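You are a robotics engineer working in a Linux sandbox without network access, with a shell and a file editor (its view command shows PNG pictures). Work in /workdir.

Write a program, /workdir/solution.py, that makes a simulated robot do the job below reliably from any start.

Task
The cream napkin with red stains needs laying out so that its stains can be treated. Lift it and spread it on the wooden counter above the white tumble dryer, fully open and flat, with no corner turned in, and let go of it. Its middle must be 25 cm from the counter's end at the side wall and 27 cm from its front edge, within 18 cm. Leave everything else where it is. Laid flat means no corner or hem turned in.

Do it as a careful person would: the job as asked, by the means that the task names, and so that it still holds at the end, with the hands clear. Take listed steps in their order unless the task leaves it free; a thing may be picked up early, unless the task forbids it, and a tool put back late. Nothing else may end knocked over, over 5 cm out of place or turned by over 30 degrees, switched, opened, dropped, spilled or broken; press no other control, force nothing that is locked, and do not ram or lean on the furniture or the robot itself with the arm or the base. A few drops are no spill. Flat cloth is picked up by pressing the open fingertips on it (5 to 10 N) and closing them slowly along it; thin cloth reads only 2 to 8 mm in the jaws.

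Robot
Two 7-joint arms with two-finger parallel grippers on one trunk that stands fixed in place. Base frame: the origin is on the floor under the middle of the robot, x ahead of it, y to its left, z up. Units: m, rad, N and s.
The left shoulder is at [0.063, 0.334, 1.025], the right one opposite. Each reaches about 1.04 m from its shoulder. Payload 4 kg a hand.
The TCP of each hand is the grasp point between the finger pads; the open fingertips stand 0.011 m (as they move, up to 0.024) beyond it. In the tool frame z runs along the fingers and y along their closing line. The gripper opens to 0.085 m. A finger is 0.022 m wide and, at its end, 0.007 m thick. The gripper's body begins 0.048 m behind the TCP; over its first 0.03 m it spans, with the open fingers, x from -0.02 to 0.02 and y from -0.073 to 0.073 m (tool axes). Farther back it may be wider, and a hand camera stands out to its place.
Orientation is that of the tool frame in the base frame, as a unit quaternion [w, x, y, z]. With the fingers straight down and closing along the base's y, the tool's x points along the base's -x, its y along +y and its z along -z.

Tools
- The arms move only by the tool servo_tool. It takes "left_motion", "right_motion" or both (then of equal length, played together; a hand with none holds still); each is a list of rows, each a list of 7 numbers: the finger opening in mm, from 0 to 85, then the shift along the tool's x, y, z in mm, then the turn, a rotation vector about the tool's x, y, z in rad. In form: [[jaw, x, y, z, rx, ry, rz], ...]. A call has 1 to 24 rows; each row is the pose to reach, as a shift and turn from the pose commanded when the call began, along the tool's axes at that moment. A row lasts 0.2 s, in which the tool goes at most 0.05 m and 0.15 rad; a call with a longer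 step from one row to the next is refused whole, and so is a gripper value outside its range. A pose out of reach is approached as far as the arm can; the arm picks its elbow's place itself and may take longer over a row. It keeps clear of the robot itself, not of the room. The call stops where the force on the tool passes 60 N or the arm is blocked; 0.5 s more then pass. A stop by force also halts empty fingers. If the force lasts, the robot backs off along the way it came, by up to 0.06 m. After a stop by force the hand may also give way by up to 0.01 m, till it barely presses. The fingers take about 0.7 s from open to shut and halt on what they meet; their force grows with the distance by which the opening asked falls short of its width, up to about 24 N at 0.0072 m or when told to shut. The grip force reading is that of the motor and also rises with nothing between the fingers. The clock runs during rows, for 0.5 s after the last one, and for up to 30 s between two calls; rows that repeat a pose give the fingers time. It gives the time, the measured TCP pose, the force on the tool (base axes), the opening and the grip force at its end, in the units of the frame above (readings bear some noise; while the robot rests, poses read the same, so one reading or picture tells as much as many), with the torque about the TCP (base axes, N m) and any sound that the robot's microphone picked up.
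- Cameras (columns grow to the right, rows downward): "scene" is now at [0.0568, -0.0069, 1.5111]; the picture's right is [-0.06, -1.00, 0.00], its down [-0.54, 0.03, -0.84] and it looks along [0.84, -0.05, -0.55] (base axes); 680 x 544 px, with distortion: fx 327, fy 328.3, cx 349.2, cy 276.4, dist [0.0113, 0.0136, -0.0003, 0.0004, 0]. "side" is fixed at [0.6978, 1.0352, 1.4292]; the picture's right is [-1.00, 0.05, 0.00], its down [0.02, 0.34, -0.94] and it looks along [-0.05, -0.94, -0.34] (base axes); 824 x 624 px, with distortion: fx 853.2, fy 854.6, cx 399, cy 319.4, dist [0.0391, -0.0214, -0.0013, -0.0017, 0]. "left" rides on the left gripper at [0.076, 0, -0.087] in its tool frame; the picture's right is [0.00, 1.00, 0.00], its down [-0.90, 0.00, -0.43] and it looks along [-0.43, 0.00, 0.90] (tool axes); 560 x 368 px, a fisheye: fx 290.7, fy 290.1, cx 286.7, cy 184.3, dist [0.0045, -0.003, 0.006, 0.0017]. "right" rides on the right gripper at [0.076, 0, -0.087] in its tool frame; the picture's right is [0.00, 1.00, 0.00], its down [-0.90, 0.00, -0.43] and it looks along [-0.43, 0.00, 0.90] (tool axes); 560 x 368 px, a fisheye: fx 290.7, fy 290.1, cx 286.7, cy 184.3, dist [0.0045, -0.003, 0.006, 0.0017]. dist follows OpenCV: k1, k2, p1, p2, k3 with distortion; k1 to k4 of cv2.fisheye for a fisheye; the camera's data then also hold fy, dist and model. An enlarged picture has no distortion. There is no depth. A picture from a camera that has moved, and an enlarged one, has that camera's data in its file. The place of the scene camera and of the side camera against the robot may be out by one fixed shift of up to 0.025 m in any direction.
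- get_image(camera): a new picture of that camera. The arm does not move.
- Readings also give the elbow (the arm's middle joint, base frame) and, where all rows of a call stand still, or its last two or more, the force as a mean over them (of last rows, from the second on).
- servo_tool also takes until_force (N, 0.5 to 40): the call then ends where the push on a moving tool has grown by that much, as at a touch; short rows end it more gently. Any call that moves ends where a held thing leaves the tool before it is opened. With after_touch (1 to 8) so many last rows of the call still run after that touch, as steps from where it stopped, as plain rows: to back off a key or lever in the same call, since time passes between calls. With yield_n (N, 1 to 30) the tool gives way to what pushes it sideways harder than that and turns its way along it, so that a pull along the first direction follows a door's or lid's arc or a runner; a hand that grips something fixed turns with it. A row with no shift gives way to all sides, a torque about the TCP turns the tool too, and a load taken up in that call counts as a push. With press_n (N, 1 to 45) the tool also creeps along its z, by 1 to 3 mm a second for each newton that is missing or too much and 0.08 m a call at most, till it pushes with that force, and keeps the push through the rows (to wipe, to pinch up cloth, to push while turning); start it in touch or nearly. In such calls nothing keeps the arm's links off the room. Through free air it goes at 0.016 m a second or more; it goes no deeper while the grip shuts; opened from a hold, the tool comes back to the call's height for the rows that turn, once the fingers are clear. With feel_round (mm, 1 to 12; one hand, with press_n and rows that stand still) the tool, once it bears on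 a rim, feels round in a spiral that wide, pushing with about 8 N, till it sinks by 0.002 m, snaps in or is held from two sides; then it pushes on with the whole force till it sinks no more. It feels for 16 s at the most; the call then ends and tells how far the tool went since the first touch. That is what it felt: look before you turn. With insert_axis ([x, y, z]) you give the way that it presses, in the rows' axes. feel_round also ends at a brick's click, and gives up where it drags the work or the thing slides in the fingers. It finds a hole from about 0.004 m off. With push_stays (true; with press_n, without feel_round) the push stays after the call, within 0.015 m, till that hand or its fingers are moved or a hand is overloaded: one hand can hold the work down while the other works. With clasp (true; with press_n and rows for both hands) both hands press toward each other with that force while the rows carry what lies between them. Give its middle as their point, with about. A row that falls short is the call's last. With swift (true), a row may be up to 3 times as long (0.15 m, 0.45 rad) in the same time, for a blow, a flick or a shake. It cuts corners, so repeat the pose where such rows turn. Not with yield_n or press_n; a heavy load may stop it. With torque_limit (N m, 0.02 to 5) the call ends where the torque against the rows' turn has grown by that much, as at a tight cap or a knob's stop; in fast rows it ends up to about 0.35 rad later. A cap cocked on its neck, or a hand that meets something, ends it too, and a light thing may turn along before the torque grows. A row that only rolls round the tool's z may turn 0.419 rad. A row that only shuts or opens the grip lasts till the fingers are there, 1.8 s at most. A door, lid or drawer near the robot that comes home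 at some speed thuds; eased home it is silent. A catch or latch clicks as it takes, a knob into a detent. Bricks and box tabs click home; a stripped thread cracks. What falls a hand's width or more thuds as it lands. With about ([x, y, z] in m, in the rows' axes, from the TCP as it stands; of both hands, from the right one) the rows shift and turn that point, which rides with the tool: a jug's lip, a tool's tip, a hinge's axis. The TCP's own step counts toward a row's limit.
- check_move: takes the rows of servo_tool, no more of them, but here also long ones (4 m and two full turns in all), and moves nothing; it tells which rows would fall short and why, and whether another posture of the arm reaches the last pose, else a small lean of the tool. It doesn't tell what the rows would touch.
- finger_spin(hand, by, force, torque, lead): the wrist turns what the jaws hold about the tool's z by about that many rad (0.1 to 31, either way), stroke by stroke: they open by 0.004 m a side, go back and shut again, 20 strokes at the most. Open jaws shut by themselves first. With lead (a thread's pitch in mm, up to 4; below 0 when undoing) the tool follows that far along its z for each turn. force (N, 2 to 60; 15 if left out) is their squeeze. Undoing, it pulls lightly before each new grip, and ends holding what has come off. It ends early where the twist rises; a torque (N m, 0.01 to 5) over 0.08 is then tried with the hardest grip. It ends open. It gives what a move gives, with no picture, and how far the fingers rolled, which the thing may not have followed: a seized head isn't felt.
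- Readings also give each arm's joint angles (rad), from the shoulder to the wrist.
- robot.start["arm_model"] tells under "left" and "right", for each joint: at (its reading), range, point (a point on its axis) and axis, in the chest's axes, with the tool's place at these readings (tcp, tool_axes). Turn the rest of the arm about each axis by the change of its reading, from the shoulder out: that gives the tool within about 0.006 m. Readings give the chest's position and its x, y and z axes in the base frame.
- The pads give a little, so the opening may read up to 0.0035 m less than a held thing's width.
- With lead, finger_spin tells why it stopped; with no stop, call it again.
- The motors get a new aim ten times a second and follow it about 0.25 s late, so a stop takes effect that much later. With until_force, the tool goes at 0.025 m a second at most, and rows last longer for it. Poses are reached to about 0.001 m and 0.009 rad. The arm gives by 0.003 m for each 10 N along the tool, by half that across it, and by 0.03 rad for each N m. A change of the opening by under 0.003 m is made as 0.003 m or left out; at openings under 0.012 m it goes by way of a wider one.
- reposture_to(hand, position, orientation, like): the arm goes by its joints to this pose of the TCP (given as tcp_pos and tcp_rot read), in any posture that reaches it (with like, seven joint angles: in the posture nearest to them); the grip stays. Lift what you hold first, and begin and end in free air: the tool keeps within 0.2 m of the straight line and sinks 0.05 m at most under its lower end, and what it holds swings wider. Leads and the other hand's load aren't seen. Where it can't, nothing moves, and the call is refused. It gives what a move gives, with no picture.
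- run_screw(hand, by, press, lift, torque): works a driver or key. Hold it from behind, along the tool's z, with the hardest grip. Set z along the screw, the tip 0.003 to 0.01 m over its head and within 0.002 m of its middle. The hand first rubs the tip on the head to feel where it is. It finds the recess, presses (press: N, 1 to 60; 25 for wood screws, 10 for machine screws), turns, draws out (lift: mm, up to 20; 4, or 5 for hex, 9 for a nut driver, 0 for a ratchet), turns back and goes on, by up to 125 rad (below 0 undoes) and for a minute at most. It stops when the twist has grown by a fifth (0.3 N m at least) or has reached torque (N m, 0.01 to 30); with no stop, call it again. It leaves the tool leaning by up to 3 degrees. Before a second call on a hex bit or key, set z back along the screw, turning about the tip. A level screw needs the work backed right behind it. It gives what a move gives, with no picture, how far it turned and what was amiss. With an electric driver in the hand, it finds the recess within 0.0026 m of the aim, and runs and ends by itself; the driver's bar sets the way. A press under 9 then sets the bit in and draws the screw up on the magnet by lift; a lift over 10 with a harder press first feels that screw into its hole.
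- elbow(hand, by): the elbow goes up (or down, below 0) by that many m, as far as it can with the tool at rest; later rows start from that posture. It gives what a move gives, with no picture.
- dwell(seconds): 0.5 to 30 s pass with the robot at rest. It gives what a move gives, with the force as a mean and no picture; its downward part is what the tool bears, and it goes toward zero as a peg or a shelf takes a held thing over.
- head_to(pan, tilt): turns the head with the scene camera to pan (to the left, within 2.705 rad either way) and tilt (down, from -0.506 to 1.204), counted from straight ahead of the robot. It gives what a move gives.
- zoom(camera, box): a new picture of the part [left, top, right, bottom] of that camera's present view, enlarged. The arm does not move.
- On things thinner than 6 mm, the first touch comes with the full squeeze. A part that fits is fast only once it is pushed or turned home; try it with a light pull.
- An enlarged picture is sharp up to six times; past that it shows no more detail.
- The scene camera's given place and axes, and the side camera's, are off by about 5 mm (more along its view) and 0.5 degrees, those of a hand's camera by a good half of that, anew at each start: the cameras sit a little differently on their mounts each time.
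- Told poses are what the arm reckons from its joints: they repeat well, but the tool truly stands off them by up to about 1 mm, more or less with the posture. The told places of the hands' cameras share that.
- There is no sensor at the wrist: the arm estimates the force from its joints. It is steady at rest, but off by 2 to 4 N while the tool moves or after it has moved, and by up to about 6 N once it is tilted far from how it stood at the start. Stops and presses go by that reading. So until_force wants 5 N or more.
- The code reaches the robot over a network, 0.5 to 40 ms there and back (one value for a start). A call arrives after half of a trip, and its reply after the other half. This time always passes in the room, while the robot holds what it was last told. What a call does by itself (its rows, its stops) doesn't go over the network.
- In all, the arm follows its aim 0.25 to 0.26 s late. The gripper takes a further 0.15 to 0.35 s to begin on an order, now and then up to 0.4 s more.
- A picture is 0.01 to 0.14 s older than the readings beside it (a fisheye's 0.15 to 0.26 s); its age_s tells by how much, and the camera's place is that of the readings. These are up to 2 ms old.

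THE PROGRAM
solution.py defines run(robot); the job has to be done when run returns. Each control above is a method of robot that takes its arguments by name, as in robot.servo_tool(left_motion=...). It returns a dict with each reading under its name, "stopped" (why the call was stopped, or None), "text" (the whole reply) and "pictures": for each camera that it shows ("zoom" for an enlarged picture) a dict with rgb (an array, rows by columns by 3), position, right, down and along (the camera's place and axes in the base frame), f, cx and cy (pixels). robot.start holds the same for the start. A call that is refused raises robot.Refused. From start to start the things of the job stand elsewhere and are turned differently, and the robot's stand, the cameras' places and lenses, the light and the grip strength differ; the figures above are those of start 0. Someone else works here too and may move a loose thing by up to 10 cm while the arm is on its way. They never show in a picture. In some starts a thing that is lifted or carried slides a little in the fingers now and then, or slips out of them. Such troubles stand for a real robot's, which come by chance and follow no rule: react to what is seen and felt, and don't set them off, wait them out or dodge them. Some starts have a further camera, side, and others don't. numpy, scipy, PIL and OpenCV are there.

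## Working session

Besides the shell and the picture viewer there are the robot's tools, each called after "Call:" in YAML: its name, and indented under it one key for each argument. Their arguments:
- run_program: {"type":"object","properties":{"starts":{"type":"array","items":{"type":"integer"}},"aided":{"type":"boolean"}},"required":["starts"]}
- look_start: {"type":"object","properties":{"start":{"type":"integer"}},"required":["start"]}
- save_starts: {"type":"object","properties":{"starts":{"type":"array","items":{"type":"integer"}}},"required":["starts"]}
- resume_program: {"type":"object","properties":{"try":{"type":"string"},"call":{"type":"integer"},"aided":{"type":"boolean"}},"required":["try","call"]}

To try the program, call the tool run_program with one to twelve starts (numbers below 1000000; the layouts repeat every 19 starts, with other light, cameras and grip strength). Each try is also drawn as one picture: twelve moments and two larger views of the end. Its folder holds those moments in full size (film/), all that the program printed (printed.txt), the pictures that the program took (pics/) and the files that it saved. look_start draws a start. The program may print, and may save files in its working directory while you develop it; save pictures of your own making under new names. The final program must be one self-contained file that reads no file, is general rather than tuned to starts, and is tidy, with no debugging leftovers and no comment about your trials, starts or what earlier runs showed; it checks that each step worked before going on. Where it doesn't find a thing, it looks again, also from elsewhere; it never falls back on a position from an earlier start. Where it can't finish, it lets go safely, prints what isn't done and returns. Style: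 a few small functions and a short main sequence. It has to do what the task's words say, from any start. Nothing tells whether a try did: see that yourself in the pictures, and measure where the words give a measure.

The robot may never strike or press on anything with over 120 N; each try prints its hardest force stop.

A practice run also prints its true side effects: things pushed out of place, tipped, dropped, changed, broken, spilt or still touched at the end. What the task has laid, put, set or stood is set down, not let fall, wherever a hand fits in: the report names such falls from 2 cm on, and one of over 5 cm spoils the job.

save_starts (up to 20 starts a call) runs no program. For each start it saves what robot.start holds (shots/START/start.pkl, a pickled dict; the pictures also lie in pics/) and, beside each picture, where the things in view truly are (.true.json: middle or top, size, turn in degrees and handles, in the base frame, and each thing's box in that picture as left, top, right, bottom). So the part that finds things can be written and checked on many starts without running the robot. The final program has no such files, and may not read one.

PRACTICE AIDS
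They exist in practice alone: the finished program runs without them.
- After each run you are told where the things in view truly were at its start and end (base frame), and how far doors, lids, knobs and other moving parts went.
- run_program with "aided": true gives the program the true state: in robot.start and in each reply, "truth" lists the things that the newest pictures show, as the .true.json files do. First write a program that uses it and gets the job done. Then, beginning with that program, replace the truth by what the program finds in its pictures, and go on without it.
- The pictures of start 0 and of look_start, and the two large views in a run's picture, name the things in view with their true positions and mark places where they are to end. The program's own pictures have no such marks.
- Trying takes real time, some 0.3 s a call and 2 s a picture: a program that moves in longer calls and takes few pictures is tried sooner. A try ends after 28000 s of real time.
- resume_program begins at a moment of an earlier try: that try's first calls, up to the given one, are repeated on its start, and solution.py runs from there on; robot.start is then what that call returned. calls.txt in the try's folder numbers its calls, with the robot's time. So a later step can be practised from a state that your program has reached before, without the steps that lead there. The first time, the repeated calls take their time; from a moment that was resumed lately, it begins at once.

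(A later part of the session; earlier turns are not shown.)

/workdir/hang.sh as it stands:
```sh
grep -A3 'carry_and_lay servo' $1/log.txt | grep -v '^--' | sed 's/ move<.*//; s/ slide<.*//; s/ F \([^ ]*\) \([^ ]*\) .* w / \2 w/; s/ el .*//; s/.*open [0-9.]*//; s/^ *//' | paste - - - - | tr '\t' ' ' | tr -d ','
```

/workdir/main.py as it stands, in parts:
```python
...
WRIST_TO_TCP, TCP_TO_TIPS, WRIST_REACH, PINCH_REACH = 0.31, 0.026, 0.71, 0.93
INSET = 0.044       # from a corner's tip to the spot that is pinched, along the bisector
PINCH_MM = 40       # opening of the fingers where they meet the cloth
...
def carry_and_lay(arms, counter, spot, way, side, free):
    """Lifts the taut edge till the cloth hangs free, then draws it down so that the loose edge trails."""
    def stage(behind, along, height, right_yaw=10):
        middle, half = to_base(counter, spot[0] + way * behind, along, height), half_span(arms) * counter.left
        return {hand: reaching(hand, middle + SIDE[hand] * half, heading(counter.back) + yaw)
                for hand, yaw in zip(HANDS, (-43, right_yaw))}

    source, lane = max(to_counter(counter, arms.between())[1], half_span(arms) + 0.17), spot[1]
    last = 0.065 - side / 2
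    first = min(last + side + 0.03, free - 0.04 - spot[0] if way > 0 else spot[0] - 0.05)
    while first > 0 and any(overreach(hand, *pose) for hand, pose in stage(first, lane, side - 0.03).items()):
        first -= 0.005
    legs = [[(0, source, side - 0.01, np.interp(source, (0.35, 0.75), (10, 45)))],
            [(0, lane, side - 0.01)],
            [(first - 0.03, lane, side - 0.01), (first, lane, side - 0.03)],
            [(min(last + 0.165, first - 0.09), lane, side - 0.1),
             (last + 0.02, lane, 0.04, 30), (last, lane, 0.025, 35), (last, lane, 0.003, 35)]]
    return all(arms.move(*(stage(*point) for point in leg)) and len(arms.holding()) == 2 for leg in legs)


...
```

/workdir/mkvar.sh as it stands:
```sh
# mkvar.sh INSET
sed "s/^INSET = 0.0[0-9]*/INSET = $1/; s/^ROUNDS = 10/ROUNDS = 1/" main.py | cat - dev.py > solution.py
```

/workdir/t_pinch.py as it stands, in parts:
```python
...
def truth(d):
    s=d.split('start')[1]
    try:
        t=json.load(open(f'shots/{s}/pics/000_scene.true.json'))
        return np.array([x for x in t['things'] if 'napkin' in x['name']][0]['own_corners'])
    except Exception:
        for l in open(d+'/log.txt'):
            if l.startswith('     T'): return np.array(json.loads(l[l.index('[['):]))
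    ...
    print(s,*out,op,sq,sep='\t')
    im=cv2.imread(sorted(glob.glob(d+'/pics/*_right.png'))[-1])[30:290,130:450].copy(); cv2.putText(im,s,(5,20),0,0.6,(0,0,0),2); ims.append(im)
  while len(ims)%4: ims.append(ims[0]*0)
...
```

```bash
cd /workdir && python t_pinch.py 028; for d in runs/028_*; do echo ${d#runs/} $(bash hang.sh $d | tail -2 | head -1| cut -c1-200| sed 's/^#[0-9]* \[[0-9.]*\]//') $(grep '^     T' $d/log.txt | tail -1 | grep -o 'top [0-9.]*'); done
```

```text
100	l deep 29 in 23	r deep 36 in 24	['1.0']	['0.957']
107	l deep 23 in 28	r deep 29 in 30	['1.0']	['0.960']
108	l deep 24 in 31	r deep 36 in 26	['1.0']	['0.969']
109	l deep 20 in 34	r deep 34 in 24	['0.99']	['0.956']
12011	l deep 26 in 43	r deep 34 in 32	['1.0']	['0.970']
6005	l deep 26 in 25	r deep 30 in 23	['1.0']	['0.968']
7006	l deep 28 in 36	r deep 39 in 33	['1.0']	['0.968']
8007	l deep 29 in 42	r deep 36 in 33	['1.0']	['0.965']
028_start100 l 0.869 -0.156 1.187 -3.1 w0.0019 r 0.843 -0.414 1.198 6.3 w0.0019 [[0.91 -0.138 0.945] [0.871 -0.155 1.156] [0.826 -0.412 1.165] [0.873 -0.439 0.944]] top 0.919
028_start107 l 0.862 -0.183 1.185 -4.6 w0.0015 r 0.848 -0.435 1.199 6.6 w0.0019 [[0.939 -0.174 0.944] [0.861 -0.199 1.151] [0.831 -0.439 1.174] [0.904 -0.459 0.94]] top 0.919
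028_start108 l 0.875 -0.143 1.181 -3.3 w0.0019 r 0.848 -0.398 1.193 4.6 w0.0019 [[0.929 -0.136 0.935] [0.876 -0.137 1.156] [0.833 -0.393 1.153] [0.906 -0.428 0.946]] top 0.917
028_start109 l 0.878 -0.148 1.188 0.3 w0.0016 r 0.862 -0.414 1.200 0.8 w0.0019 [[0.898 -0.189 0.91] [0.889 -0.168 1.159] [0.845 -0.409 1.167] [0.92 -0.477 0.96]] top 0.921
028_start12011 l 0.918 -0.002 1.182 -3.9 w0.002 r 0.943 -0.239 1.185 5.4 w0.002 [[0.963 0.03 0.935] [0.92 0.016 1.15] [0.931 -0.242 1.158] [0.99 -0.256 0.938]] top 0.924
028_start6005 l 0.904 -0.098 1.185 -6.6 w0.0019 r 0.895 -0.363 1.194 4.1 w0.0019 [[0.912 -0.093 0.935] [0.903 -0.099 1.159] [0.883 -0.364 1.163] [0.949 -0.389 0.943]] top 0.917
028_start7006 l 0.882 -0.143 1.178 -4.2 w0.0021 r 0.869 -0.389 1.191 2.2 w0.0016 [[0.941 -0.129 0.936] [0.883 -0.137 1.143] [0.853 -0.39 1.153] [0.933 -0.413 0.946]] top 0.917
028_start8007 l 0.932 -0.021 1.179 -2.3 w0.0016 r 0.949 -0.255 1.184 5.6 w0.0016 [[0.984 0.028 0.947] [0.931 -0.009 1.146] [0.935 -0.26 1.155] [1.004 -0.265 0.934]] top 0.918
```

View /tmp/ends.png

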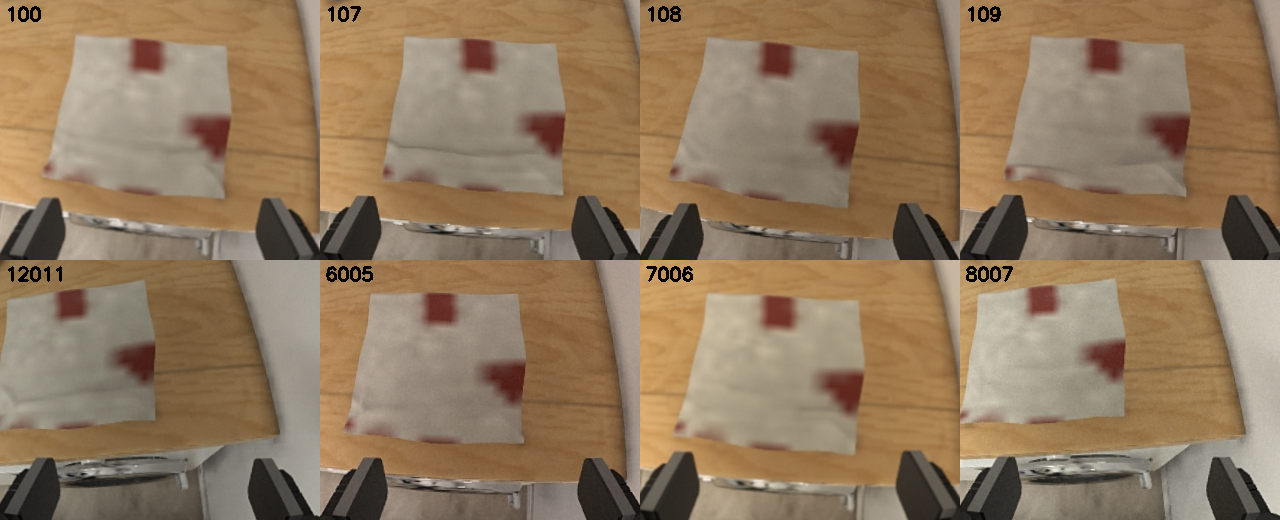

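```bash
cd /workdir && cp main.py main_v7.py; bash mkvar.sh 0.052; grep -n "^INSET\|^ROUNDS\|^AIM" solution.py
```

```text
9:AIM = FROM_FRONT - 0.075, FROM_WALL + 0.085     # within the tolerance, and within the left arm's reach
10:ROUNDS = 1
17:INSET = 0.052       # from a corner's tip to the spot that is pinched, along the bisector
```

Call:
run_program:
  starts: [100,107,108,109,12011]
  aided: true

```text
start 100: the program ran to its end; ended at 79 s after 35 calls; force stops 0; side effects: none; picture: runs/029_start100/film.png
truly, at the start (base frame, m): stained napkin middle [0.758, 0.213, 0.91], its own corners [[0.911, 0.374, 0.911], [0.609, 0.366, 0.911], [0.61, 0.062, 0.911], [0.913, 0.07, 0.911]], 100% lying open; folding space top [0.747, -0.358, 0.91], turned -96.0 degrees; utility light switch middle [0.125, -0.53, 1.15], turned to 20.0 degrees (shut 0.0, open 20.0)
truly, at the end (base frame, m): stained napkin middle [0.666, -0.271, 0.911], its own corners [[0.835, -0.129, 0.911], [0.54, -0.107, 0.912], [0.505, -0.399, 0.912], [0.802, -0.431, 0.912]], 99% lying open; folding space top [0.747, -0.358, 0.91], turned -96.0 degrees; utility light switch middle [0.125, -0.53, 1.15], turned to 20.0 degrees (shut 0.0, open 20.0)
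truly, parts that move: utility light switch turns from 0 (shut) to 20 (open) degrees: 20 at the start, 20 to 20 on the way, 20 at the end; iron heat dial turns from 0 (shut) to 270 (open) degrees: 0 at the start, 0 to 0 on the way, 0 at the end; tumble dryer water tank slides from 0 (shut) to 200 (open) mm: 0 at the start, 0 to 0 on the way, 0 at the end; tumble dryer program dial turns from 0 (shut) to 315 (open) degrees: -0 at the start, -0 to -0 on the way, -0 at the end; laundry cupboard right door turns from 0 (shut) to 100 (open) degrees: 0 at the start, 0 to 0 on the way, 0 at the end
The napkin lies flat, its middle 11 cm from the place asked.

start 107: the program ran to its end; ended at 83 s after 35 calls; force stops 0; side effects: none; picture: runs/029_start107/film.png
truly, at the start (base frame, m): stained napkin middle [0.726, 0.177, 0.91], its own corners [[0.873, 0.344, 0.911], [0.571, 0.323, 0.911], [0.585, 0.02, 0.911], [0.887, 0.04, 0.911]], 100% lying open; folding space top [0.741, -0.394, 0.91], turned -94.0 degrees; utility light switch middle [0.127, -0.593, 1.15], turned to 20.0 degrees (shut 0.0, open 20.0); tumble dryer program dial middle [0.493, -0.283, 0.776], turned to -0.0 degrees (shut 0.0, open 315.0); tumble dryer power button middle [0.491, -0.438, 0.76], slid to -0.0 (shut 0.0, open 0.002); tumble dryer water tank middle [0.587, -0.105, 0.768], slid to 0.0 (shut 0.0, open 0.2)
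truly, at the end (base frame, m): stained napkin middle [0.663, -0.306, 0.911], its own corners [[0.832, -0.162, 0.911], [0.535, -0.146, 0.913], [0.501, -0.439, 0.911], [0.802, -0.464, 0.912]], 100% lying open; folding space top [0.741, -0.394, 0.91], turned -94.0 degrees
truly, parts that move: utility light switch turns from 0 (shut) to 20 (open) degrees: 20 at the start, 20 to 20 on the way, 20 at the end; tumble dryer program dial turns from 0 (shut) to 315 (open) degrees: -0 at the start, -0 to -0 on the way, -0 at the end; tumble dryer power button slides from 0 (shut) to 2 (open) mm: -0 at the start, -0 to -0 on the way, -0 at the end; tumble dryer water tank slides from 0 (shut) to 200 (open) mm: 0 at the start, 0 to 0 on the way, 0 at the end; iron heat dial turns from 0 (shut) to 270 (open) degrees: 0 at the start, 0 to 0 on the way, 0 at the end; laundry cupboard right door turns from 0 (shut) to 100 (open) degrees: 0 at the start, 0 to 0 on the way, 0 at the end; iron socket switch turns from 0 (shut) to 20 (open) degrees: 20 at the start, 20 to 20 on the way, 20 at the end; tumble dryer start button slides from 0 (shut) to 2 (open) mm: -0 at the start, -0 to -0 on the way, -0 at the end
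The napkin lies flat, its middle 11 cm from the place asked.

start 108: the program ran to its end; ended at 84 s after 34 calls; force stops 0; side effects: none; picture: runs/029_start108/film.png
truly, at the start (base frame, m): stained napkin middle [0.747, 0.212, 0.91], its own corners [[0.901, 0.372, 0.911], [0.598, 0.365, 0.911], [0.599, 0.062, 0.911], [0.901, 0.068, 0.911]], 100% lying open; folding space top [0.735, -0.359, 0.91], turned -96.0 degrees; utility light switch middle [0.112, -0.529, 1.15], turned to 20.0 degrees (shut 0.0, open 20.0)
truly, at the end (base frame, m): stained napkin middle [0.658, -0.262, 0.911], its own corners [[0.833, -0.128, 0.911], [0.533, -0.095, 0.911], [0.492, -0.38, 0.911], [0.788, -0.428, 0.911]], 99% lying open; folding space top [0.735, -0.359, 0.91], turned -96.0 degrees; utility light switch middle [0.112, -0.529, 1.15], turned to 20.0 degrees (shut 0.0, open 20.0)
truly, parts that move: utility light switch turns from 0 (shut) to 20 (open) degrees: 20 at the start, 20 to 20 on the way, 20 at the end; iron heat dial turns from 0 (shut) to 270 (open) degrees: 0 at the start, 0 to 0 on the way, 0 at the end; tumble dryer water tank slides from 0 (shut) to 200 (open) mm: 0 at the start, 0 to 0 on the way, 0 at the end; tumble dryer program dial turns from 0 (shut) to 315 (open) degrees: -0 at the start, -0 to -0 on the way, -0 at the end; laundry cupboard right door turns from 0 (shut) to 100 (open) degrees: 0 at the start, 0 to 0 on the way, 0 at the end; tumble dryer power button slides from 0 (shut) to 2 (open) mm: -0 at the start, -0 to -0 on the way, -0 at the end; tumble dryer start button slides from 0 (shut) to 2 (open) mm: -0 at the start, -0 to -0 on the way, -0 at the end
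The napkin lies flat, its middle 11 cm from the place asked.

start 109: the program ran to its end; ended at 84 s after 34 calls; force stops 0; side effects: none; picture: runs/029_start109/film.png
truly, at the start (base frame, m): stained napkin middle [0.728, 0.213, 0.91], its own corners [[0.873, 0.38, 0.911], [0.572, 0.358, 0.911], [0.587, 0.055, 0.911], [0.889, 0.077, 0.911]], 100% lying open; folding space top [0.745, -0.359, 0.91], turned -93.0 degrees; utility light switch middle [0.132, -0.56, 1.15], turned to 20.0 degrees (shut 0.0, open 20.0); tumble dryer water tank middle [0.59, -0.07, 0.768], slid to 0.0 (shut 0.0, open 0.2)
truly, at the end (base frame, m): stained napkin middle [0.663, -0.269, 0.912], its own corners [[0.823, -0.12, 0.911], [0.537, -0.108, 0.911], [0.507, -0.401, 0.912], [0.806, -0.423, 0.911]], 96% lying open; folding space top [0.745, -0.359, 0.91], turned -93.0 degrees; utility light switch middle [0.132, -0.56, 1.15], turned to 20.0 degrees (shut 0.0, open 20.0)
truly, parts that move: utility light switch turns from 0 (shut) to 20 (open) degrees: 20 at the start, 20 to 20 on the way, 20 at the end; tumble dryer water tank slides from 0 (shut) to 200 (open) mm: 0 at the start, 0 to 0 on the way, 0 at the end; iron heat dial turns from 0 (shut) to 270 (open) degrees: 0 at the start, 0 to 0 on the way, 0 at the end; tumble dryer program dial turns from 0 (shut) to 315 (open) degrees: -0 at the start, -0 to -0 on the way, -0 at the end; laundry cupboard right door turns from 0 (shut) to 100 (open) degrees: 0 at the start, 0 to 0 on the way, 0 at the end; iron socket switch turns from 0 (shut) to 20 (open) degrees: 20 at the start, 20 to 20 on the way, 20 at the end; tumble dryer power button slides from 0 (shut) to 2 (open) mm: -0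 at the start, -0 to -0 on the way, -0 at the end; tumble dryer start button slides from 0 (shut) to 2 (open) mm: -0 at the start, -0 to -0 on the way, -0 at the end
Not done: the napkin does not lie flat in its place; its middle is 11 cm from it.

start 12011: the program ran to its end; ended at 87 s after 34 calls; force stops 0; side effects: none; picture: runs/029_start12011/film.png
truly, at the start (base frame, m): stained napkin middle [0.682, 0.324, 0.91], its own corners [[0.797, 0.514, 0.911], [0.503, 0.44, 0.911], [0.572, 0.144, 0.911], [0.865, 0.218, 0.911]], 100% lying open; folding space top [0.798, -0.235, 0.91], turned -83.0 degrees; tumble dryer water tank middle [0.595, 0.021, 0.768], slid to 0.0 (shut 0.0, open 0.2); tumble dryer program dial middle [0.534, -0.17, 0.776], turned to -0.0 degrees (shut 0.0, open 315.0)
truly, at the end (base frame, m): stained napkin middle [0.706, -0.154, 0.911], its own corners [[0.845, 0.018, 0.911], [0.546, -0.016, 0.911], [0.572, -0.309, 0.911], [0.871, -0.285, 0.912]], 100% lying open; folding space top [0.798, -0.235, 0.91], turned -83.0 degrees
truly, parts that move: tumble dryer water tank slides from 0 (shut) to 200 (open) mm: 0 at the start, 0 to 0 on the way, 0 at the end; tumble dryer program dial turns from 0 (shut) to 315 (open) degrees: -0 at the start, -0 to -0 on the way, -0 at the end; iron heat dial turns from 0 (shut) to 270 (open) degrees: 0 at the start, 0 to 0 on the way, 0 at the end; laundry cupboard right door turns from 0 (shut) to 100 (open) degrees: 0 at the start, 0 to 0 on the way, 0 at the end; iron socket switch turns from 0 (shut) to 20 (open) degrees: 20 at the start, 20 to 20 on the way, 20 at the end
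The napkin lies flat, its middle 11 cm from the place asked.
```

```bash
cd /workdir && python t_pinch.py 029; for d in runs/029_*; do echo ${d#runs/} $(bash hang.sh $d | tail -2 | cut -c1-200| sed 's/^#[0-9]* \[[0-9.]*\]//') $(grep '^     T' $d/log.txt | tail -1 | grep -o 'top [0-9.]*'); done
```

```text
100	l deep 41 in 35	r deep 47 in 36	['0.99']	['0.968']
107	l deep 35 in 37	r deep 40 in 44	['1.0']	['0.963']
108	l deep 35 in 43	r deep 48 in 40	['0.99']	['0.960']
109	l deep 32 in 42	r deep 44 in 36	['0.96']	['0.922']
12011	l deep 36 in 56	r deep 46 in 44	['1.0']	['0.957']
029_start100 l 0.867 -0.164 1.187 -5.5 w0.0015 r 0.844 -0.405 1.200 6.2 w0.0019 [[0.924 -0.141 0.956] [0.861 -0.169 1.139] [0.816 -0.402 1.16] [0.901 -0.43 0.952]] l 0.605 -0.151 0.937 -0.7 w0.0015 r 0.580 -0.374 0.937 0.7 w0.0019 [[0.83 -0.121 0.911] [0.575 -0.12 0.92] [0.541 -0.397 0.92] [0.81 -0.425 0.912]] top 0.92
029_start107 l 0.857 -0.192 1.183 -3.1 w0.0015 r 0.844 -0.422 1.196 5.4 w0.0015 [[0.903 -0.173 0.942] [0.855 -0.206 1.137] [0.814 -0.414 1.151] [0.886 -0.466 0.953]] l 0.589 -0.187 0.938 0.0 w0.0015 r 0.575 -0.405 0.937 -0.9 w0.0015 [[0.832 -0.161 0.911] [0.562 -0.172 0.93] [0.526 -0.414 0.919] [0.814 -0.465 0.912]] top 0.919
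029_start108 l 0.873 -0.157 1.180 -4.1 w0.0016 r 0.851 -0.384 1.194 7.2 w0.0016 [[0.937 -0.144 0.943] [0.86 -0.18 1.142] [0.825 -0.375 1.142] [0.917 -0.429 0.956]] l 0.594 -0.139 0.939 -1.6 w0.0016 r 0.569 -0.352 0.936 4.4 w0.0016 [[0.846 -0.122 0.911] [0.556 -0.134 0.913] [0.522 -0.372 0.914] [0.802 -0.423 0.911]] top 0.921
029_start109 l 0.871 -0.163 1.188 -2.2 w0.0019 r 0.859 -0.401 1.199 3.4 w0.0016 [[0.956 -0.156 0.96] [0.87 -0.172 1.137] [0.851 -0.391 1.145] [0.911 -0.422 0.948]] l 0.595 -0.156 0.937 1.0 w0.0019 r 0.580 -0.383 0.938 0.4 w0.0016 [[0.816 -0.11 0.911] [0.561 -0.128 0.918] [0.54 -0.396 0.912] [0.821 -0.414 0.911]] top 0.931
029_start12011 l 0.920 -0.010 1.183 -1.4 w0.002 r 0.942 -0.226 1.187 3.9 w0.0017 [[0.949 0.024 0.938] [0.906 -0.008 1.124] [0.914 -0.227 1.152] [0.993 -0.229 0.923]] l 0.617 -0.060 0.937 -2.3 w0.002 r 0.638 -0.260 0.938 1.8 w0.0017 [[0.861 0.024 0.911] [0.567 -0.039 0.911] [0.602 -0.286 0.936] [0.884 -0.28 0.912]] top 0.916
```

View /tmp/ends.png

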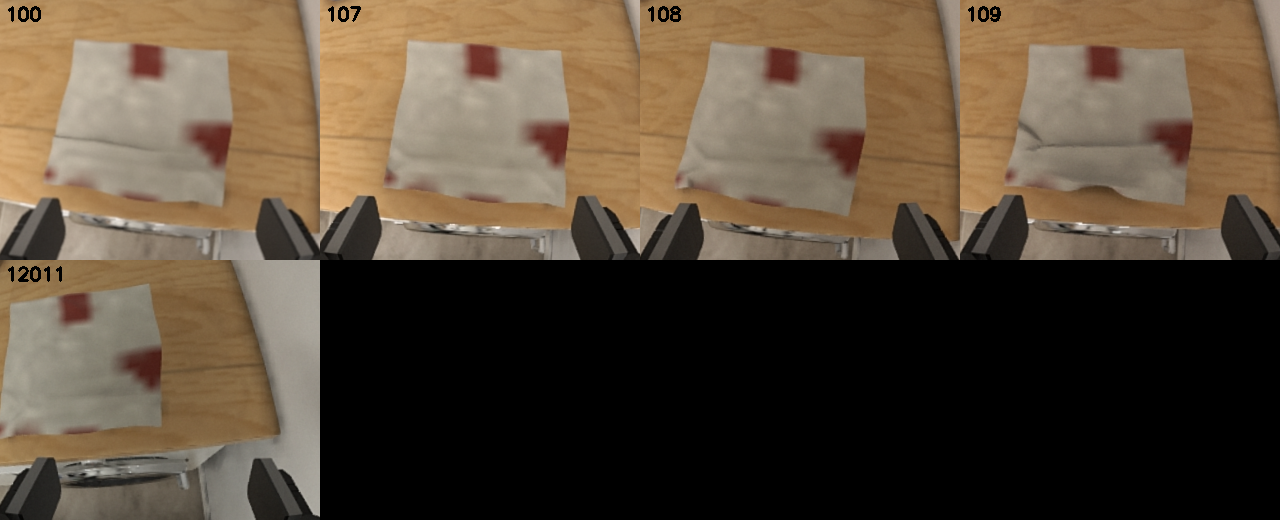

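```bash
cd /workdir && sed -i 's/^INSET = 0.044/INSET = 0.042/; s/min(last + 0.165, first - 0.09)/min(last + 0.17, first - 0.09)/' main.py && cp main.py main_v7.py && cp main.py solution.py && diff main_v6.py main.py; python -c "
for s in range(20007,20007+19): print(s,s%19,end='; ')"
```

```text
9c9
< AIM = FROM_FRONT - 0.065, FROM_WALL + 0.045     # within the tolerance, and within the left arm's reach
---
> AIM = FROM_FRONT - 0.075, FROM_WALL + 0.085     # within the tolerance, and within the left arm's reach
17c17
< INSET = 0.044       # from a corner's tip to the spot that is pinched, along the bisector
---
> INSET = 0.042       # from a corner's tip to the spot that is pinched, along the bisector
396c396
<     while first > 0 and any(overreach(hand, *pose) for hand, pose in stage(first, lane, side - 0.04).items()):
---
>     while first > 0 and any(overreach(hand, *pose) for hand, pose in stage(first, lane, side - 0.03).items()):
400,401c400,401
<             [(first - 0.06, lane, side - 0.02), (first, lane, side - 0.04)],
<             [(first - 0.005, lane, side - 0.055), (first - 0.1, lane, side - 0.1),
---
>             [(first - 0.03, lane, side - 0.01), (first, lane, side - 0.03)],
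>             [(min(last + 0.17, first - 0.09), lane, side - 0.1),
20007 0; 20008 1; 20009 2; 20010 3; 20011 4; 20012 5; 20013 6; 20014 7; 20015 8; 20016 9; 20017 10; 20018 11; 20019 12; 20020 13; 20021 14; 20022 15; 20023 16; 20024 17; 20025 18; 
```

Call:
run_program:
  starts: [20007,20008,20009,20010,20011,20012,20013,20014,20015,20016,20017,20018]

```text
start 20007: the program ran to its end; ended at 79 s after 34 calls; force stops 0; side effects: none; picture: runs/030_start20007/film.png
truly, at the start (base frame, m): stained napkin middle [0.722, 0.229, 0.91], its own corners [[0.858, 0.404, 0.911], [0.558, 0.365, 0.911], [0.59, 0.063, 0.911], [0.891, 0.102, 0.911]], 100% lying open; folding space top [0.771, -0.341, 0.91], turned -90.0 degrees; tumble dryer program dial middle [0.517, -0.245, 0.776], turned to -0.0 degrees (shut 0.0, open 315.0); tumble dryer water tank middle [0.6, -0.062, 0.768], slid to 0.0 (shut 0.0, open 0.2); tumble dryer power button middle [0.524, -0.4, 0.76], slid to -0.0 (shut 0.0, open 0.002)
truly, at the end (base frame, m): stained napkin middle [0.698, -0.238, 0.911], its own corners [[0.857, -0.084, 0.911], [0.556, -0.082, 0.911], [0.547, -0.382, 0.915], [0.848, -0.387, 0.911]], 100% lying open; folding space top [0.771, -0.341, 0.91], turned -90.0 degrees
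truly, parts that move: tumble dryer program dial turns from 0 (shut) to 315 (open) degrees: -0 at the start, -0 to -0 on the way, -0 at the end; tumble dryer water tank slides from 0 (shut) to 200 (open) mm: 0 at the start, 0 to 0 on the way, 0 at the end; tumble dryer power button slides from 0 (shut) to 2 (open) mm: -0 at the start, -0 to -0 on the way, -0 at the end; iron heat dial turns from 0 (shut) to 270 (open) degrees: 0 at the start, 0 to 0 on the way, 0 at the end; laundry cupboard right door turns from 0 (shut) to 100 (open) degrees: 0 at the start, 0 to 0 on the way, 0 at the end; iron socket switch turns from 0 (shut) to 20 (open) degrees: 20 at the start, 20 to 20 on the way, 20 at the end; tumble dryer start button slides from 0 (shut) to 2 (open) mm: -0 at the start, -0 to -0 on the way, -0 at the end
The napkin lies flat, its middle 12 cm from the place asked.

start 20008: the program ran to its end; ended at 84 s after 34 calls; force stops 0; side effects: none; picture: runs/030_start20008/film.png
truly, at the start (base frame, m): stained napkin middle [0.727, 0.254, 0.91], its own corners [[0.869, 0.425, 0.911], [0.568, 0.396, 0.911], [0.59, 0.093, 0.911], [0.892, 0.121, 0.911]], 100% lying open; folding space top [0.756, -0.317, 0.91], turned -92.0 degrees; utility light switch middle [0.147, -0.531, 1.15], turned to 20.0 degrees (shut 0.0, open 20.0); tumble dryer water tank middle [0.595, -0.032, 0.768], slid to 0.0 (shut 0.0, open 0.2)
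truly, at the end (base frame, m): stained napkin middle [0.689, -0.22, 0.911], its own corners [[0.846, -0.063, 0.911], [0.55, -0.067, 0.915], [0.538, -0.365, 0.917], [0.84, -0.367, 0.911]], 100% lying open; folding space top [0.756, -0.317, 0.91], turned -92.0 degrees; utility light switch middle [0.147, -0.531, 1.15], turned to 20.0 degrees (shut 0.0, open 20.0)
truly, parts that move: utility light switch turns from 0 (shut) to 20 (open) degrees: 20 at the start, 20 to 20 on the way, 20 at the end; tumble dryer water tank slides from 0 (shut) to 200 (open) mm: 0 at the start, 0 to 0 on the way, 0 at the end; iron heat dial turns from 0 (shut) to 270 (open) degrees: 0 at the start, 0 to 0 on the way, 0 at the end; tumble dryer program dial turns from 0 (shut) to 315 (open) degrees: -0 at the start, -0 to -0 on the way, -0 at the end; laundry cupboard right door turns from 0 (shut) to 100 (open) degrees: 0 at the start, 0 to 0 on the way, 0 at the end; tumble dryer power button slides from 0 (shut) to 2 (open) mm: -0 at the start, -0 to -0 on the way, -0 at the end; tumble dryer start button slides from 0 (shut) to 2 (open) mm: -0 at the start, -0 to -0 on the way, -0 at the end
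The napkin lies flat, its middle 11 cm from the place asked.

start 20009: the program ran to its end; ended at 88 s after 34 calls; force stops 0; side effects: none; picture: runs/030_start20009/film.png
truly, at the start (base frame, m): stained napkin middle [0.749, 0.239, 0.91], its own corners [[0.885, 0.414, 0.911], [0.585, 0.376, 0.911], [0.617, 0.074, 0.911], [0.918, 0.112, 0.911]], 100% lying open; folding space top [0.796, -0.331, 0.91], turned -90.0 degrees; tumble dryer program dial middle [0.543, -0.234, 0.776], turned to -0.0 degrees (shut 0.0, open 315.0)
truly, at the end (base frame, m): stained napkin middle [0.72, -0.231, 0.911], its own corners [[0.882, -0.079, 0.911], [0.579, -0.076, 0.911], [0.566, -0.373, 0.915], [0.867, -0.383, 0.911]], 100% lying open; folding space top [0.796, -0.331, 0.91], turned -90.0 degrees; utility light switch middle [0.195, -0.565, 1.15], turned to 20.0 degrees (shut 0.0, open 20.0)
truly, parts that move: tumble dryer program dial turns from 0 (shut) to 315 (open) degrees: -0 at the start, -0 to -0 on the way, -0 at the end; iron heat dial turns from 0 (shut) to 270 (open) degrees: 0 at the start, 0 to 0 on the way, 0 at the end; tumble dryer water tank slides from 0 (shut) to 200 (open) mm: 0 at the start, 0 to 0 on the way, 0 at the end; laundry cupboard right door turns from 0 (shut) to 100 (open) degrees: 0 at the start, 0 to 0 on the way, 0 at the end; tumble dryer power button slides from 0 (shut) to 2 (open) mm: -0 at the start, -0 to -0 on the way, -0 at the end; tumble dryer start button slides from 0 (shut) to 2 (open) mm: -0 at the start, -0 to -0 on the way, -0 at the end; utility light switch turns from 0 (shut) to 20 (open) degrees: 20 at the start, 20 to 20 on the way, 20 at the end
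The napkin lies flat, its middle 11 cm from the place asked.

start 20010: the program ran to its end; ended at 112 s after 51 calls; force stops 0; side effects: none; picture: runs/030_start20010/film.png
truly, at the start (base frame, m): stained napkin middle [0.682, 0.324, 0.91], its own corners [[0.796, 0.515, 0.911], [0.503, 0.441, 0.911], [0.572, 0.145, 0.911], [0.865, 0.219, 0.911]], 100% lying open; folding space top [0.798, -0.235, 0.91], turned -83.0 degrees; utility light switch middle [0.229, -0.54, 1.15], turned to 20.0 degrees (shut 0.0, open 20.0); tumble dryer program dial middle [0.534, -0.17, 0.776], turned to -0.0 degrees (shut 0.0, open 315.0); tumble dryer water tank middle [0.595, 0.022, 0.768], slid to 0.0 (shut 0.0, open 0.2); tumble dryer power button middle [0.56, -0.323, 0.76], slid to -0.0 (shut 0.0, open 0.002)
truly, at the end (base frame, m): stained napkin middle [0.711, -0.151, 0.911], its own corners [[0.855, 0.017, 0.911], [0.555, -0.008, 0.915], [0.573, -0.303, 0.912], [0.872, -0.287, 0.911]], 100% lying open; folding space top [0.798, -0.235, 0.91], turned -83.0 degrees; utility light switch middle [0.229, -0.54, 1.15], turned to 20.0 degrees (shut 0.0, open 20.0)
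truly, parts that move: utility light switch turns from 0 (shut) to 20 (open) degrees: 20 at the start, 20 to 20 on the way, 20 at the end; tumble dryer program dial turns from 0 (shut) to 315 (open) degrees: -0 at the start, -0 to -0 on the way, -0 at the end; tumble dryer water tank slides from 0 (shut) to 200 (open) mm: 0 at the start, 0 to 0 on the way, 0 at the end; tumble dryer power button slides from 0 (shut) to 2 (open) mm: -0 at the start, -0 to -0 on the way, -0 at the end; iron heat dial turns from 0 (shut) to 270 (open) degrees: 0 at the start, 0 to 0 on the way, 0 at the end; laundry cupboard right door turns from 0 (shut) to 100 (open) degrees: 0 at the start, 0 to 0 on the way, 0 at the end
The napkin lies flat, its middle 11 cm from the place asked.

start 20011: the program ran to its end; ended at 87 s after 34 calls; force stops 0; side effects: none; picture: runs/030_start20011/film.png
truly, at the start (base frame, m): stained napkin middle [0.709, 0.317, 0.91], its own corners [[0.834, 0.501, 0.911], [0.537, 0.444, 0.911], [0.589, 0.144, 0.911], [0.886, 0.202, 0.911]], 100% lying open; folding space top [0.794, -0.248, 0.91], turned -87.0 degrees; utility light switch middle [0.209, -0.52, 1.15], turned to 20.0 degrees (shut 0.0, open 20.0); tumble dryer program dial middle [0.535, -0.168, 0.776], turned to -0.0 degrees (shut 0.0, open 315.0); tumble dryer power button middle [0.552, -0.322, 0.76], slid to -0.0 (shut 0.0, open 0.002)
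truly, at the end (base frame, m): stained napkin middle [0.71, -0.148, 0.911], its own corners [[0.852, 0.022, 0.911], [0.554, -0.012, 0.911], [0.573, -0.308, 0.913], [0.873, -0.281, 0.911]], 100% lying open; folding space top [0.794, -0.248, 0.91], turned -87.0 degrees; utility light switch middle [0.209, -0.52, 1.15], turned to 20.0 degrees (shut 0.0, open 20.0)
truly, parts that move: utility light switch turns from 0 (shut) to 20 (open) degrees: 20 at the start, 20 to 20 on the way, 20 at the end; tumble dryer program dial turns from 0 (shut) to 315 (open) degrees: -0 at the start, -0 to -0 on the way, -0 at the end; tumble dryer power button slides from 0 (shut) to 2 (open) mm: -0 at the start, -0 to -0 on the way, -0 at the end; iron heat dial turns from 0 (shut) to 270 (open) degrees: 0 at the start, 0 to 0 on the way, 0 at the end; tumble dryer water tank slides from 0 (shut) to 200 (open) mm: 0 at the start, 0 to 0 on the way, 0 at the end; laundry cupboard right door turns from 0 (shut) to 100 (open) degrees: 0 at the start, 0 to 0 on the way, 0 at the end; iron socket switch turns from 0 (shut) to 20 (open) degrees: 20 at the start, 20 to 20 on the way, 20 at the end; tumble dryer start button slides from 0 (shut) to 2 (open) mm: -0 at the start, -0 to -0 on the way, -0 at the end
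The napkin lies flat, its middle 12 cm from the place asked.

start 20012: the program ran to its end; ended at 80 s after 34 calls; force stops 0; side effects: none; picture: runs/030_start20012/film.png
truly, at the start (base frame, m): stained napkin middle [0.758, 0.213, 0.91], its own corners [[0.911, 0.374, 0.911], [0.609, 0.366, 0.911], [0.61, 0.062, 0.911], [0.913, 0.07, 0.911]], 100% lying open; folding space top [0.747, -0.358, 0.91], turned -96.0 degrees; utility light switch middle [0.125, -0.53, 1.15], turned to 20.0 degrees (shut 0.0, open 20.0)
truly, at the end (base frame, m): stained napkin middle [0.68, -0.263, 0.911], its own corners [[0.855, -0.129, 0.911], [0.561, -0.095, 0.916], [0.515, -0.385, 0.92], [0.809, -0.429, 0.911]], 98% lying open; folding space top [0.747, -0.358, 0.91], turned -96.0 degrees; utility light switch middle [0.125, -0.53, 1.15], turned to 20.0 degrees (shut 0.0, open 20.0)
truly, parts that move: utility light switch turns from 0 (shut) to 20 (open) degrees: 20 at the start, 20 to 20 on the way, 20 at the end; iron heat dial turns from 0 (shut) to 270 (open) degrees: 0 at the start, 0 to 0 on the way, 0 at the end; tumble dryer water tank slides from 0 (shut) to 200 (open) mm: 0 at the start, 0 to 0 on the way, 0 at the end; tumble dryer program dial turns from 0 (shut) to 315 (open) degrees: -0 at the start, -0 to -0 on the way, -0 at the end; laundry cupboard right door turns from 0 (shut) to 100 (open) degrees: 0 at the start, 0 to 0 on the way, 0 at the end; tumble dryer power button slides from 0 (shut) to 2 (open) mm: -0 at the start, -0 to -0 on the way, -0 at the end; tumble dryer start button slides from 0 (shut) to 2 (open) mm: -0 at the start, -0 to -0 on the way, -0 at the end
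The napkin lies flat, its middle 11 cm from the place asked.

start 20013: the program ran to its end; ended at 115 s after 51 calls; force stops 0; side effects: none; picture: runs/030_start20013/film.png
truly, at the start (base frame, m): stained napkin middle [0.727, 0.305, 0.91], its own corners [[0.865, 0.479, 0.911], [0.565, 0.443, 0.911], [0.594, 0.141, 0.911], [0.895, 0.176, 0.911]], 100% lying open; folding space top [0.77, -0.265, 0.91], turned -91.0 degrees; tumble dryer water tank middle [0.602, 0.016, 0.768], slid to 0.0 (shut 0.0, open 0.2); tumble dryer program dial middle [0.517, -0.166, 0.776], turned to -0.0 degrees (shut 0.0, open 315.0)
truly, at the end (base frame, m): stained napkin middle [0.698, -0.158, 0.911], its own corners [[0.86, -0.007, 0.911], [0.56, 0.002, 0.916], [0.544, -0.293, 0.911], [0.843, -0.311, 0.911]], 100% lying open; folding space top [0.77, -0.265, 0.91], turned -91.0 degrees
truly, parts that move: tumble dryer water tank slides from 0 (shut) to 200 (open) mm: 0 at the start, 0 to 0 on the way, 0 at the end; tumble dryer program dial turns from 0 (shut) to 315 (open) degrees: -0 at the start, -0 to -0 on the way, -0 at the end; iron heat dial turns from 0 (shut) to 270 (open) degrees: 0 at the start, 0 to 0 on the way, 0 at the end; laundry cupboard right door turns from 0 (shut) to 100 (open) degrees: 0 at the start, 0 to 0 on the way, 0 at the end; tumble dryer power button slides from 0 (shut) to 2 (open) mm: -0 at the start, -0 to -0 on the way, -0 at the end; tumble dryer start button slides from 0 (shut) to 2 (open) mm: -0 at the start, -0 to -0 on the way, -0 at the end
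The napkin lies flat, its middle 11 cm from the place asked.

start 20014: the program ran to its end; ended at 79 s after 34 calls; force stops 0; side effects: none; picture: runs/030_start20014/film.png
truly, at the start (base frame, m): stained napkin middle [0.72, 0.28, 0.91], its own corners [[0.852, 0.458, 0.911], [0.553, 0.412, 0.911], [0.593, 0.111, 0.911], [0.892, 0.157, 0.911]], 100% lying open; folding space top [0.783, -0.288, 0.91], turned -89.0 degrees
truly, at the end (base frame, m): stained napkin middle [0.706, -0.196, 0.911], its own corners [[0.861, -0.037, 0.911], [0.562, -0.043, 0.918], [0.557, -0.341, 0.912], [0.859, -0.341, 0.911]], 100% lying open; folding space top [0.783, -0.288, 0.91], turned -89.0 degrees
truly, parts that move: iron heat dial turns from 0 (shut) to 270 (open) degrees: 0 at the start, 0 to 0 on the way, 0 at the end; tumble dryer water tank slides from 0 (shut) to 200 (open) mm: 0 at the start, 0 to 0 on the way, 0 at the end; tumble dryer program dial turns from 0 (shut) to 315 (open) degrees: -0 at the start, -0 to -0 on the way, -0 at the end; laundry cupboard right door turns from 0 (shut) to 100 (open) degrees: 0 at the start, 0 to 0 on the way, 0 at the end; tumble dryer power button slides from 0 (shut) to 2 (open) mm: -0 at the start, -0 to -0 on the way, -0 at the end; tumble dryer start button slides from 0 (shut) to 2 (open) mm: -0 at the start, -0 to -0 on the way, -0 at the end
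The napkin lies flat, its middle 11 cm from the place asked.

start 20015: the program ran to its end; ended at 87 s after 34 calls; force stops 0; side effects: none; picture: runs/030_start20015/film.png
truly, at the start (base frame, m): stained napkin middle [0.709, 0.308, 0.91], its own corners [[0.829, 0.495, 0.911], [0.533, 0.43, 0.911], [0.592, 0.132, 0.911], [0.888, 0.197, 0.911]], 100% lying open; folding space top [0.806, -0.255, 0.91], turned -85.0 degrees; utility light switch middle [0.228, -0.541, 1.15], turned to 20.0 degrees (shut 0.0, open 20.0); tumble dryer program dial middle [0.545, -0.181, 0.776], turned to -0.0 degrees (shut 0.0, open 315.0); tumble dryer water tank middle [0.612, 0.009, 0.768], slid to 0.0 (shut 0.0, open 0.2)
truly, at the end (base frame, m): stained napkin middle [0.727, -0.172, 0.911], its own corners [[0.874, -0.007, 0.911], [0.574, -0.028, 0.912], [0.585, -0.321, 0.911], [0.886, -0.311, 0.911]], 100% lying open; folding space top [0.806, -0.255, 0.91], turned -85.0 degrees; utility light switch middle [0.228, -0.541, 1.15], turned to 20.0 degrees (shut 0.0, open 20.0)
truly, parts that move: utility light switch turns from 0 (shut) to 20 (open) degrees: 20 at the start, 20 to 20 on the way, 20 at the end; tumble dryer program dial turns from 0 (shut) to 315 (open) degrees: -0 at the start, -0 to -0 on the way, -0 at the end; tumble dryer water tank slides from 0 (shut) to 200 (open) mm: 0 at the start, 0 to 0 on the way, 0 at the end; iron heat dial turns from 0 (shut) to 270 (open) degrees: 0 at the start, 0 to 0 on the way, 0 at the end; laundry cupboard right door turns from 0 (shut) to 100 (open) degrees: 0 at the start, 0 to 0 on the way, 0 at the end; tumble dryer power button slides from 0 (shut) to 2 (open) mm: -0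 at the start, -0 to -0 on the way, -0 at the end; tumble dryer start button slides from 0 (shut) to 2 (open) mm: -0 at the start, -0 to -0 on the way, -0 at the end
The napkin lies flat, its middle 11 cm from the place asked.

start 20016: the program ran to its end; ended at 130 s after 51 calls; force stops 0; side effects: none; picture: runs/030_start20016/film.png
truly, at the start (base frame, m): stained napkin middle [0.716, 0.315, 0.91], its own corners [[0.847, 0.494, 0.911], [0.548, 0.446, 0.911], [0.59, 0.145, 0.911], [0.889, 0.193, 0.911]], 100% lying open; folding space top [0.783, -0.253, 0.91], turned -88.0 degrees; utility light switch middle [0.19, -0.507, 1.15], turned to 20.0 degrees (shut 0.0, open 20.0); tumble dryer program dial middle [0.526, -0.165, 0.776], turned to -0.0 degrees (shut 0.0, open 315.0)
truly, at the end (base frame, m): stained napkin middle [0.704, -0.148, 0.911], its own corners [[0.854, 0.014, 0.911], [0.555, -0.001, 0.917], [0.559, -0.294, 0.911], [0.86, -0.29, 0.911]], 100% lying open; folding space top [0.783, -0.253, 0.91], turned -88.0 degrees; utility light switch middle [0.19, -0.507, 1.15], turned to 20.0 degrees (shut 0.0, open 20.0)
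truly, parts that move: utility light switch turns from 0 (shut) to 20 (open) degrees: 20 at the start, 20 to 20 on the way, 20 at the end; tumble dryer program dial turns from 0 (shut) to 315 (open) degrees: -0 at the start, -0 to -0 on the way, -0 at the end; iron heat dial turns from 0 (shut) to 270 (open) degrees: 0 at the start, 0 to 0 on the way, 0 at the end; tumble dryer water tank slides from 0 (shut) to 200 (open) mm: 0 at the start, 0 to 0 on the way, 0 at the end; laundry cupboard right door turns from 0 (shut) to 100 (open) degrees: 0 at the start, 0 to 0 on the way, 0 at the end
The napkin lies flat, its middle 12 cm from the place asked.

start 20017: the program ran to its end; ended at 82 s after 34 calls; force stops 0; side effects: none; picture: runs/030_start20017/film.png
truly, at the start (base frame, m): stained napkin middle [0.752, 0.231, 0.91], its own corners [[0.896, 0.399, 0.911], [0.595, 0.376, 0.911], [0.612, 0.072, 0.911], [0.914, 0.096, 0.911]], 100% lying open; folding space top [0.772, -0.34, 0.91], turned -93.0 degrees; utility light switch middle [0.16, -0.545, 1.15], turned to 20.0 degrees (shut 0.0, open 20.0)
truly, at the end (base frame, m): stained napkin middle [0.703, -0.241, 0.911], its own corners [[0.867, -0.091, 0.911], [0.568, -0.081, 0.911], [0.546, -0.377, 0.912], [0.847, -0.395, 0.911]], 100% lying open; folding space top [0.772, -0.34, 0.91], turned -93.0 degrees; utility light switch middle [0.16, -0.545, 1.15], turned to 20.0 degrees (shut 0.0, open 20.0)
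truly, parts that move: utility light switch turns from 0 (shut) to 20 (open) degrees: 20 at the start, 20 to 20 on the way, 20 at the end; iron heat dial turns from 0 (shut) to 270 (open) degrees: 0 at the start, 0 to 0 on the way, 0 at the end; tumble dryer water tank slides from 0 (shut) to 200 (open) mm: 0 at the start, 0 to 0 on the way, 0 at the end; tumble dryer program dial turns from 0 (shut) to 315 (open) degrees: -0 at the start, -0 to -0 on the way, -0 at the end; laundry cupboard right door turns from 0 (shut) to 100 (open) degrees: 0 at the start, 0 to 0 on the way, 0 at the end; tumble dryer power button slides from 0 (shut) to 2 (open) mm: -0 at the start, -0 to -0 on the way, -0 at the end; tumble dryer start button slides from 0 (shut) to 2 (open) mm: -0 at the start, -0 to -0 on the way, -0 at the end
The napkin lies flat, its middle 11 cm from the place asked.

start 20018: the program ran to its end; ended at 79 s after 34 calls; force stops 0; side effects: none; picture: runs/030_start20018/film.png
truly, at the start (base frame, m): stained napkin middle [0.701, 0.356, 0.91], its own corners [[0.82, 0.544, 0.911], [0.525, 0.477, 0.911], [0.586, 0.179, 0.911], [0.881, 0.246, 0.911]], 100% lying open; folding space top [0.803, -0.206, 0.91], turned -85.0 degrees; utility light switch middle [0.227, -0.497, 1.15], turned to 20.0 degrees (shut 0.0, open 20.0); tumble dryer program dial middle [0.541, -0.134, 0.776], turned to -0.0 degrees (shut 0.0, open 315.0); tumble dryer power button middle [0.563, -0.288, 0.76], slid to -0.0 (shut 0.0, open 0.002); tumble dryer start button middle [0.573, -0.392, 0.76], slid to -0.0 (shut 0.0, open 0.002)
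truly, at the end (base frame, m): stained napkin middle [0.721, -0.134, 0.911], its own corners [[0.87, 0.03, 0.911], [0.572, 0.014, 0.916], [0.577, -0.282, 0.913], [0.879, -0.274, 0.911]], 100% lying open; folding space top [0.803, -0.206, 0.91], turned -85.0 degrees; utility light switch middle [0.227, -0.497, 1.15], turned to 20.0 degrees (shut 0.0, open 20.0)
truly, parts that move: utility light switch turns from 0 (shut) to 20 (open) degrees: 20 at the start, 20 to 20 on the way, 20 at the end; tumble dryer program dial turns from 0 (shut) to 315 (open) degrees: -0 at the start, -0 to -0 on the way, -0 at the end; tumble dryer power button slides from 0 (shut) to 2 (open) mm: -0 at the start, -0 to -0 on the way, -0 at the end; tumble dryer start button slides from 0 (shut) to 2 (open) mm: -0 at the start, -0 to -0 on the way, -0 at the end; iron heat dial turns from 0 (shut) to 270 (open) degrees: 0 at the start, 0 to 0 on the way, 0 at the end; tumble dryer water tank slides from 0 (shut) to 200 (open) mm: 0 at the start, 0 to 0 on the way, 0 at the end; laundry cupboard right door turns from 0 (shut) to 100 (open) degrees: 0 at the start, 0 to 0 on the way, 0 at the end
The napkin lies flat, its middle 10 cm from the place asked.
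```

```bash
cd /workdir && sed -i "s/t=json.load(open(f'shots\/{s}\//t=json.load(open(f'shots\/{int(s)%19}\//; s/\[30:290,130:450\]/[30:290,90:410]/" t_pinch.py && python t_pinch.py 030; cat runs/030_start20010/calls.txt | sed -n 9,24p | tr '\n' ';'
```

```text
20007	l deep 27 in 39	r deep 36 in 35		
20008	l deep 35 in 29	r deep 36 in 33		
20009	l deep 25 in 39	r deep 38 in 34		
20010	l deep 27 in 33	r deep 41 in 33		
20011	l deep -119 in -26	r deep 37 in 41		
20012	l deep 32 in 37	r deep 40 in 30		
20013	l deep 28 in 38	r deep 35 in 36		
20014	l deep 30 in 33	r deep 34 in 33		
20015	l deep 30 in 43	r deep 37 in 39		
20016	l deep 35 in 39	r deep 34 in 37		
20017	l deep 32 in 32	r deep 37 in 38		
20018	l deep 28 in 37	r deep -211 in -448		
9 25.0 s reposture_to;10 28.7 s reposture_to;11 28.7 s get_image;12 28.7 s get_image;13 30.4 s servo_tool;14 33.7 s servo_tool;15 36.9 s servo_tool;16 38.1 s servo_tool;17 39.9 s servo_tool;18 42.0 s reposture_to;19 46.3 s reposture_to;20 46.3 s get_image;21 46.3 s get_image;22 50.7 s reposture_to;23 54.6 s reposture_to;24 54.7 s get_image;
```

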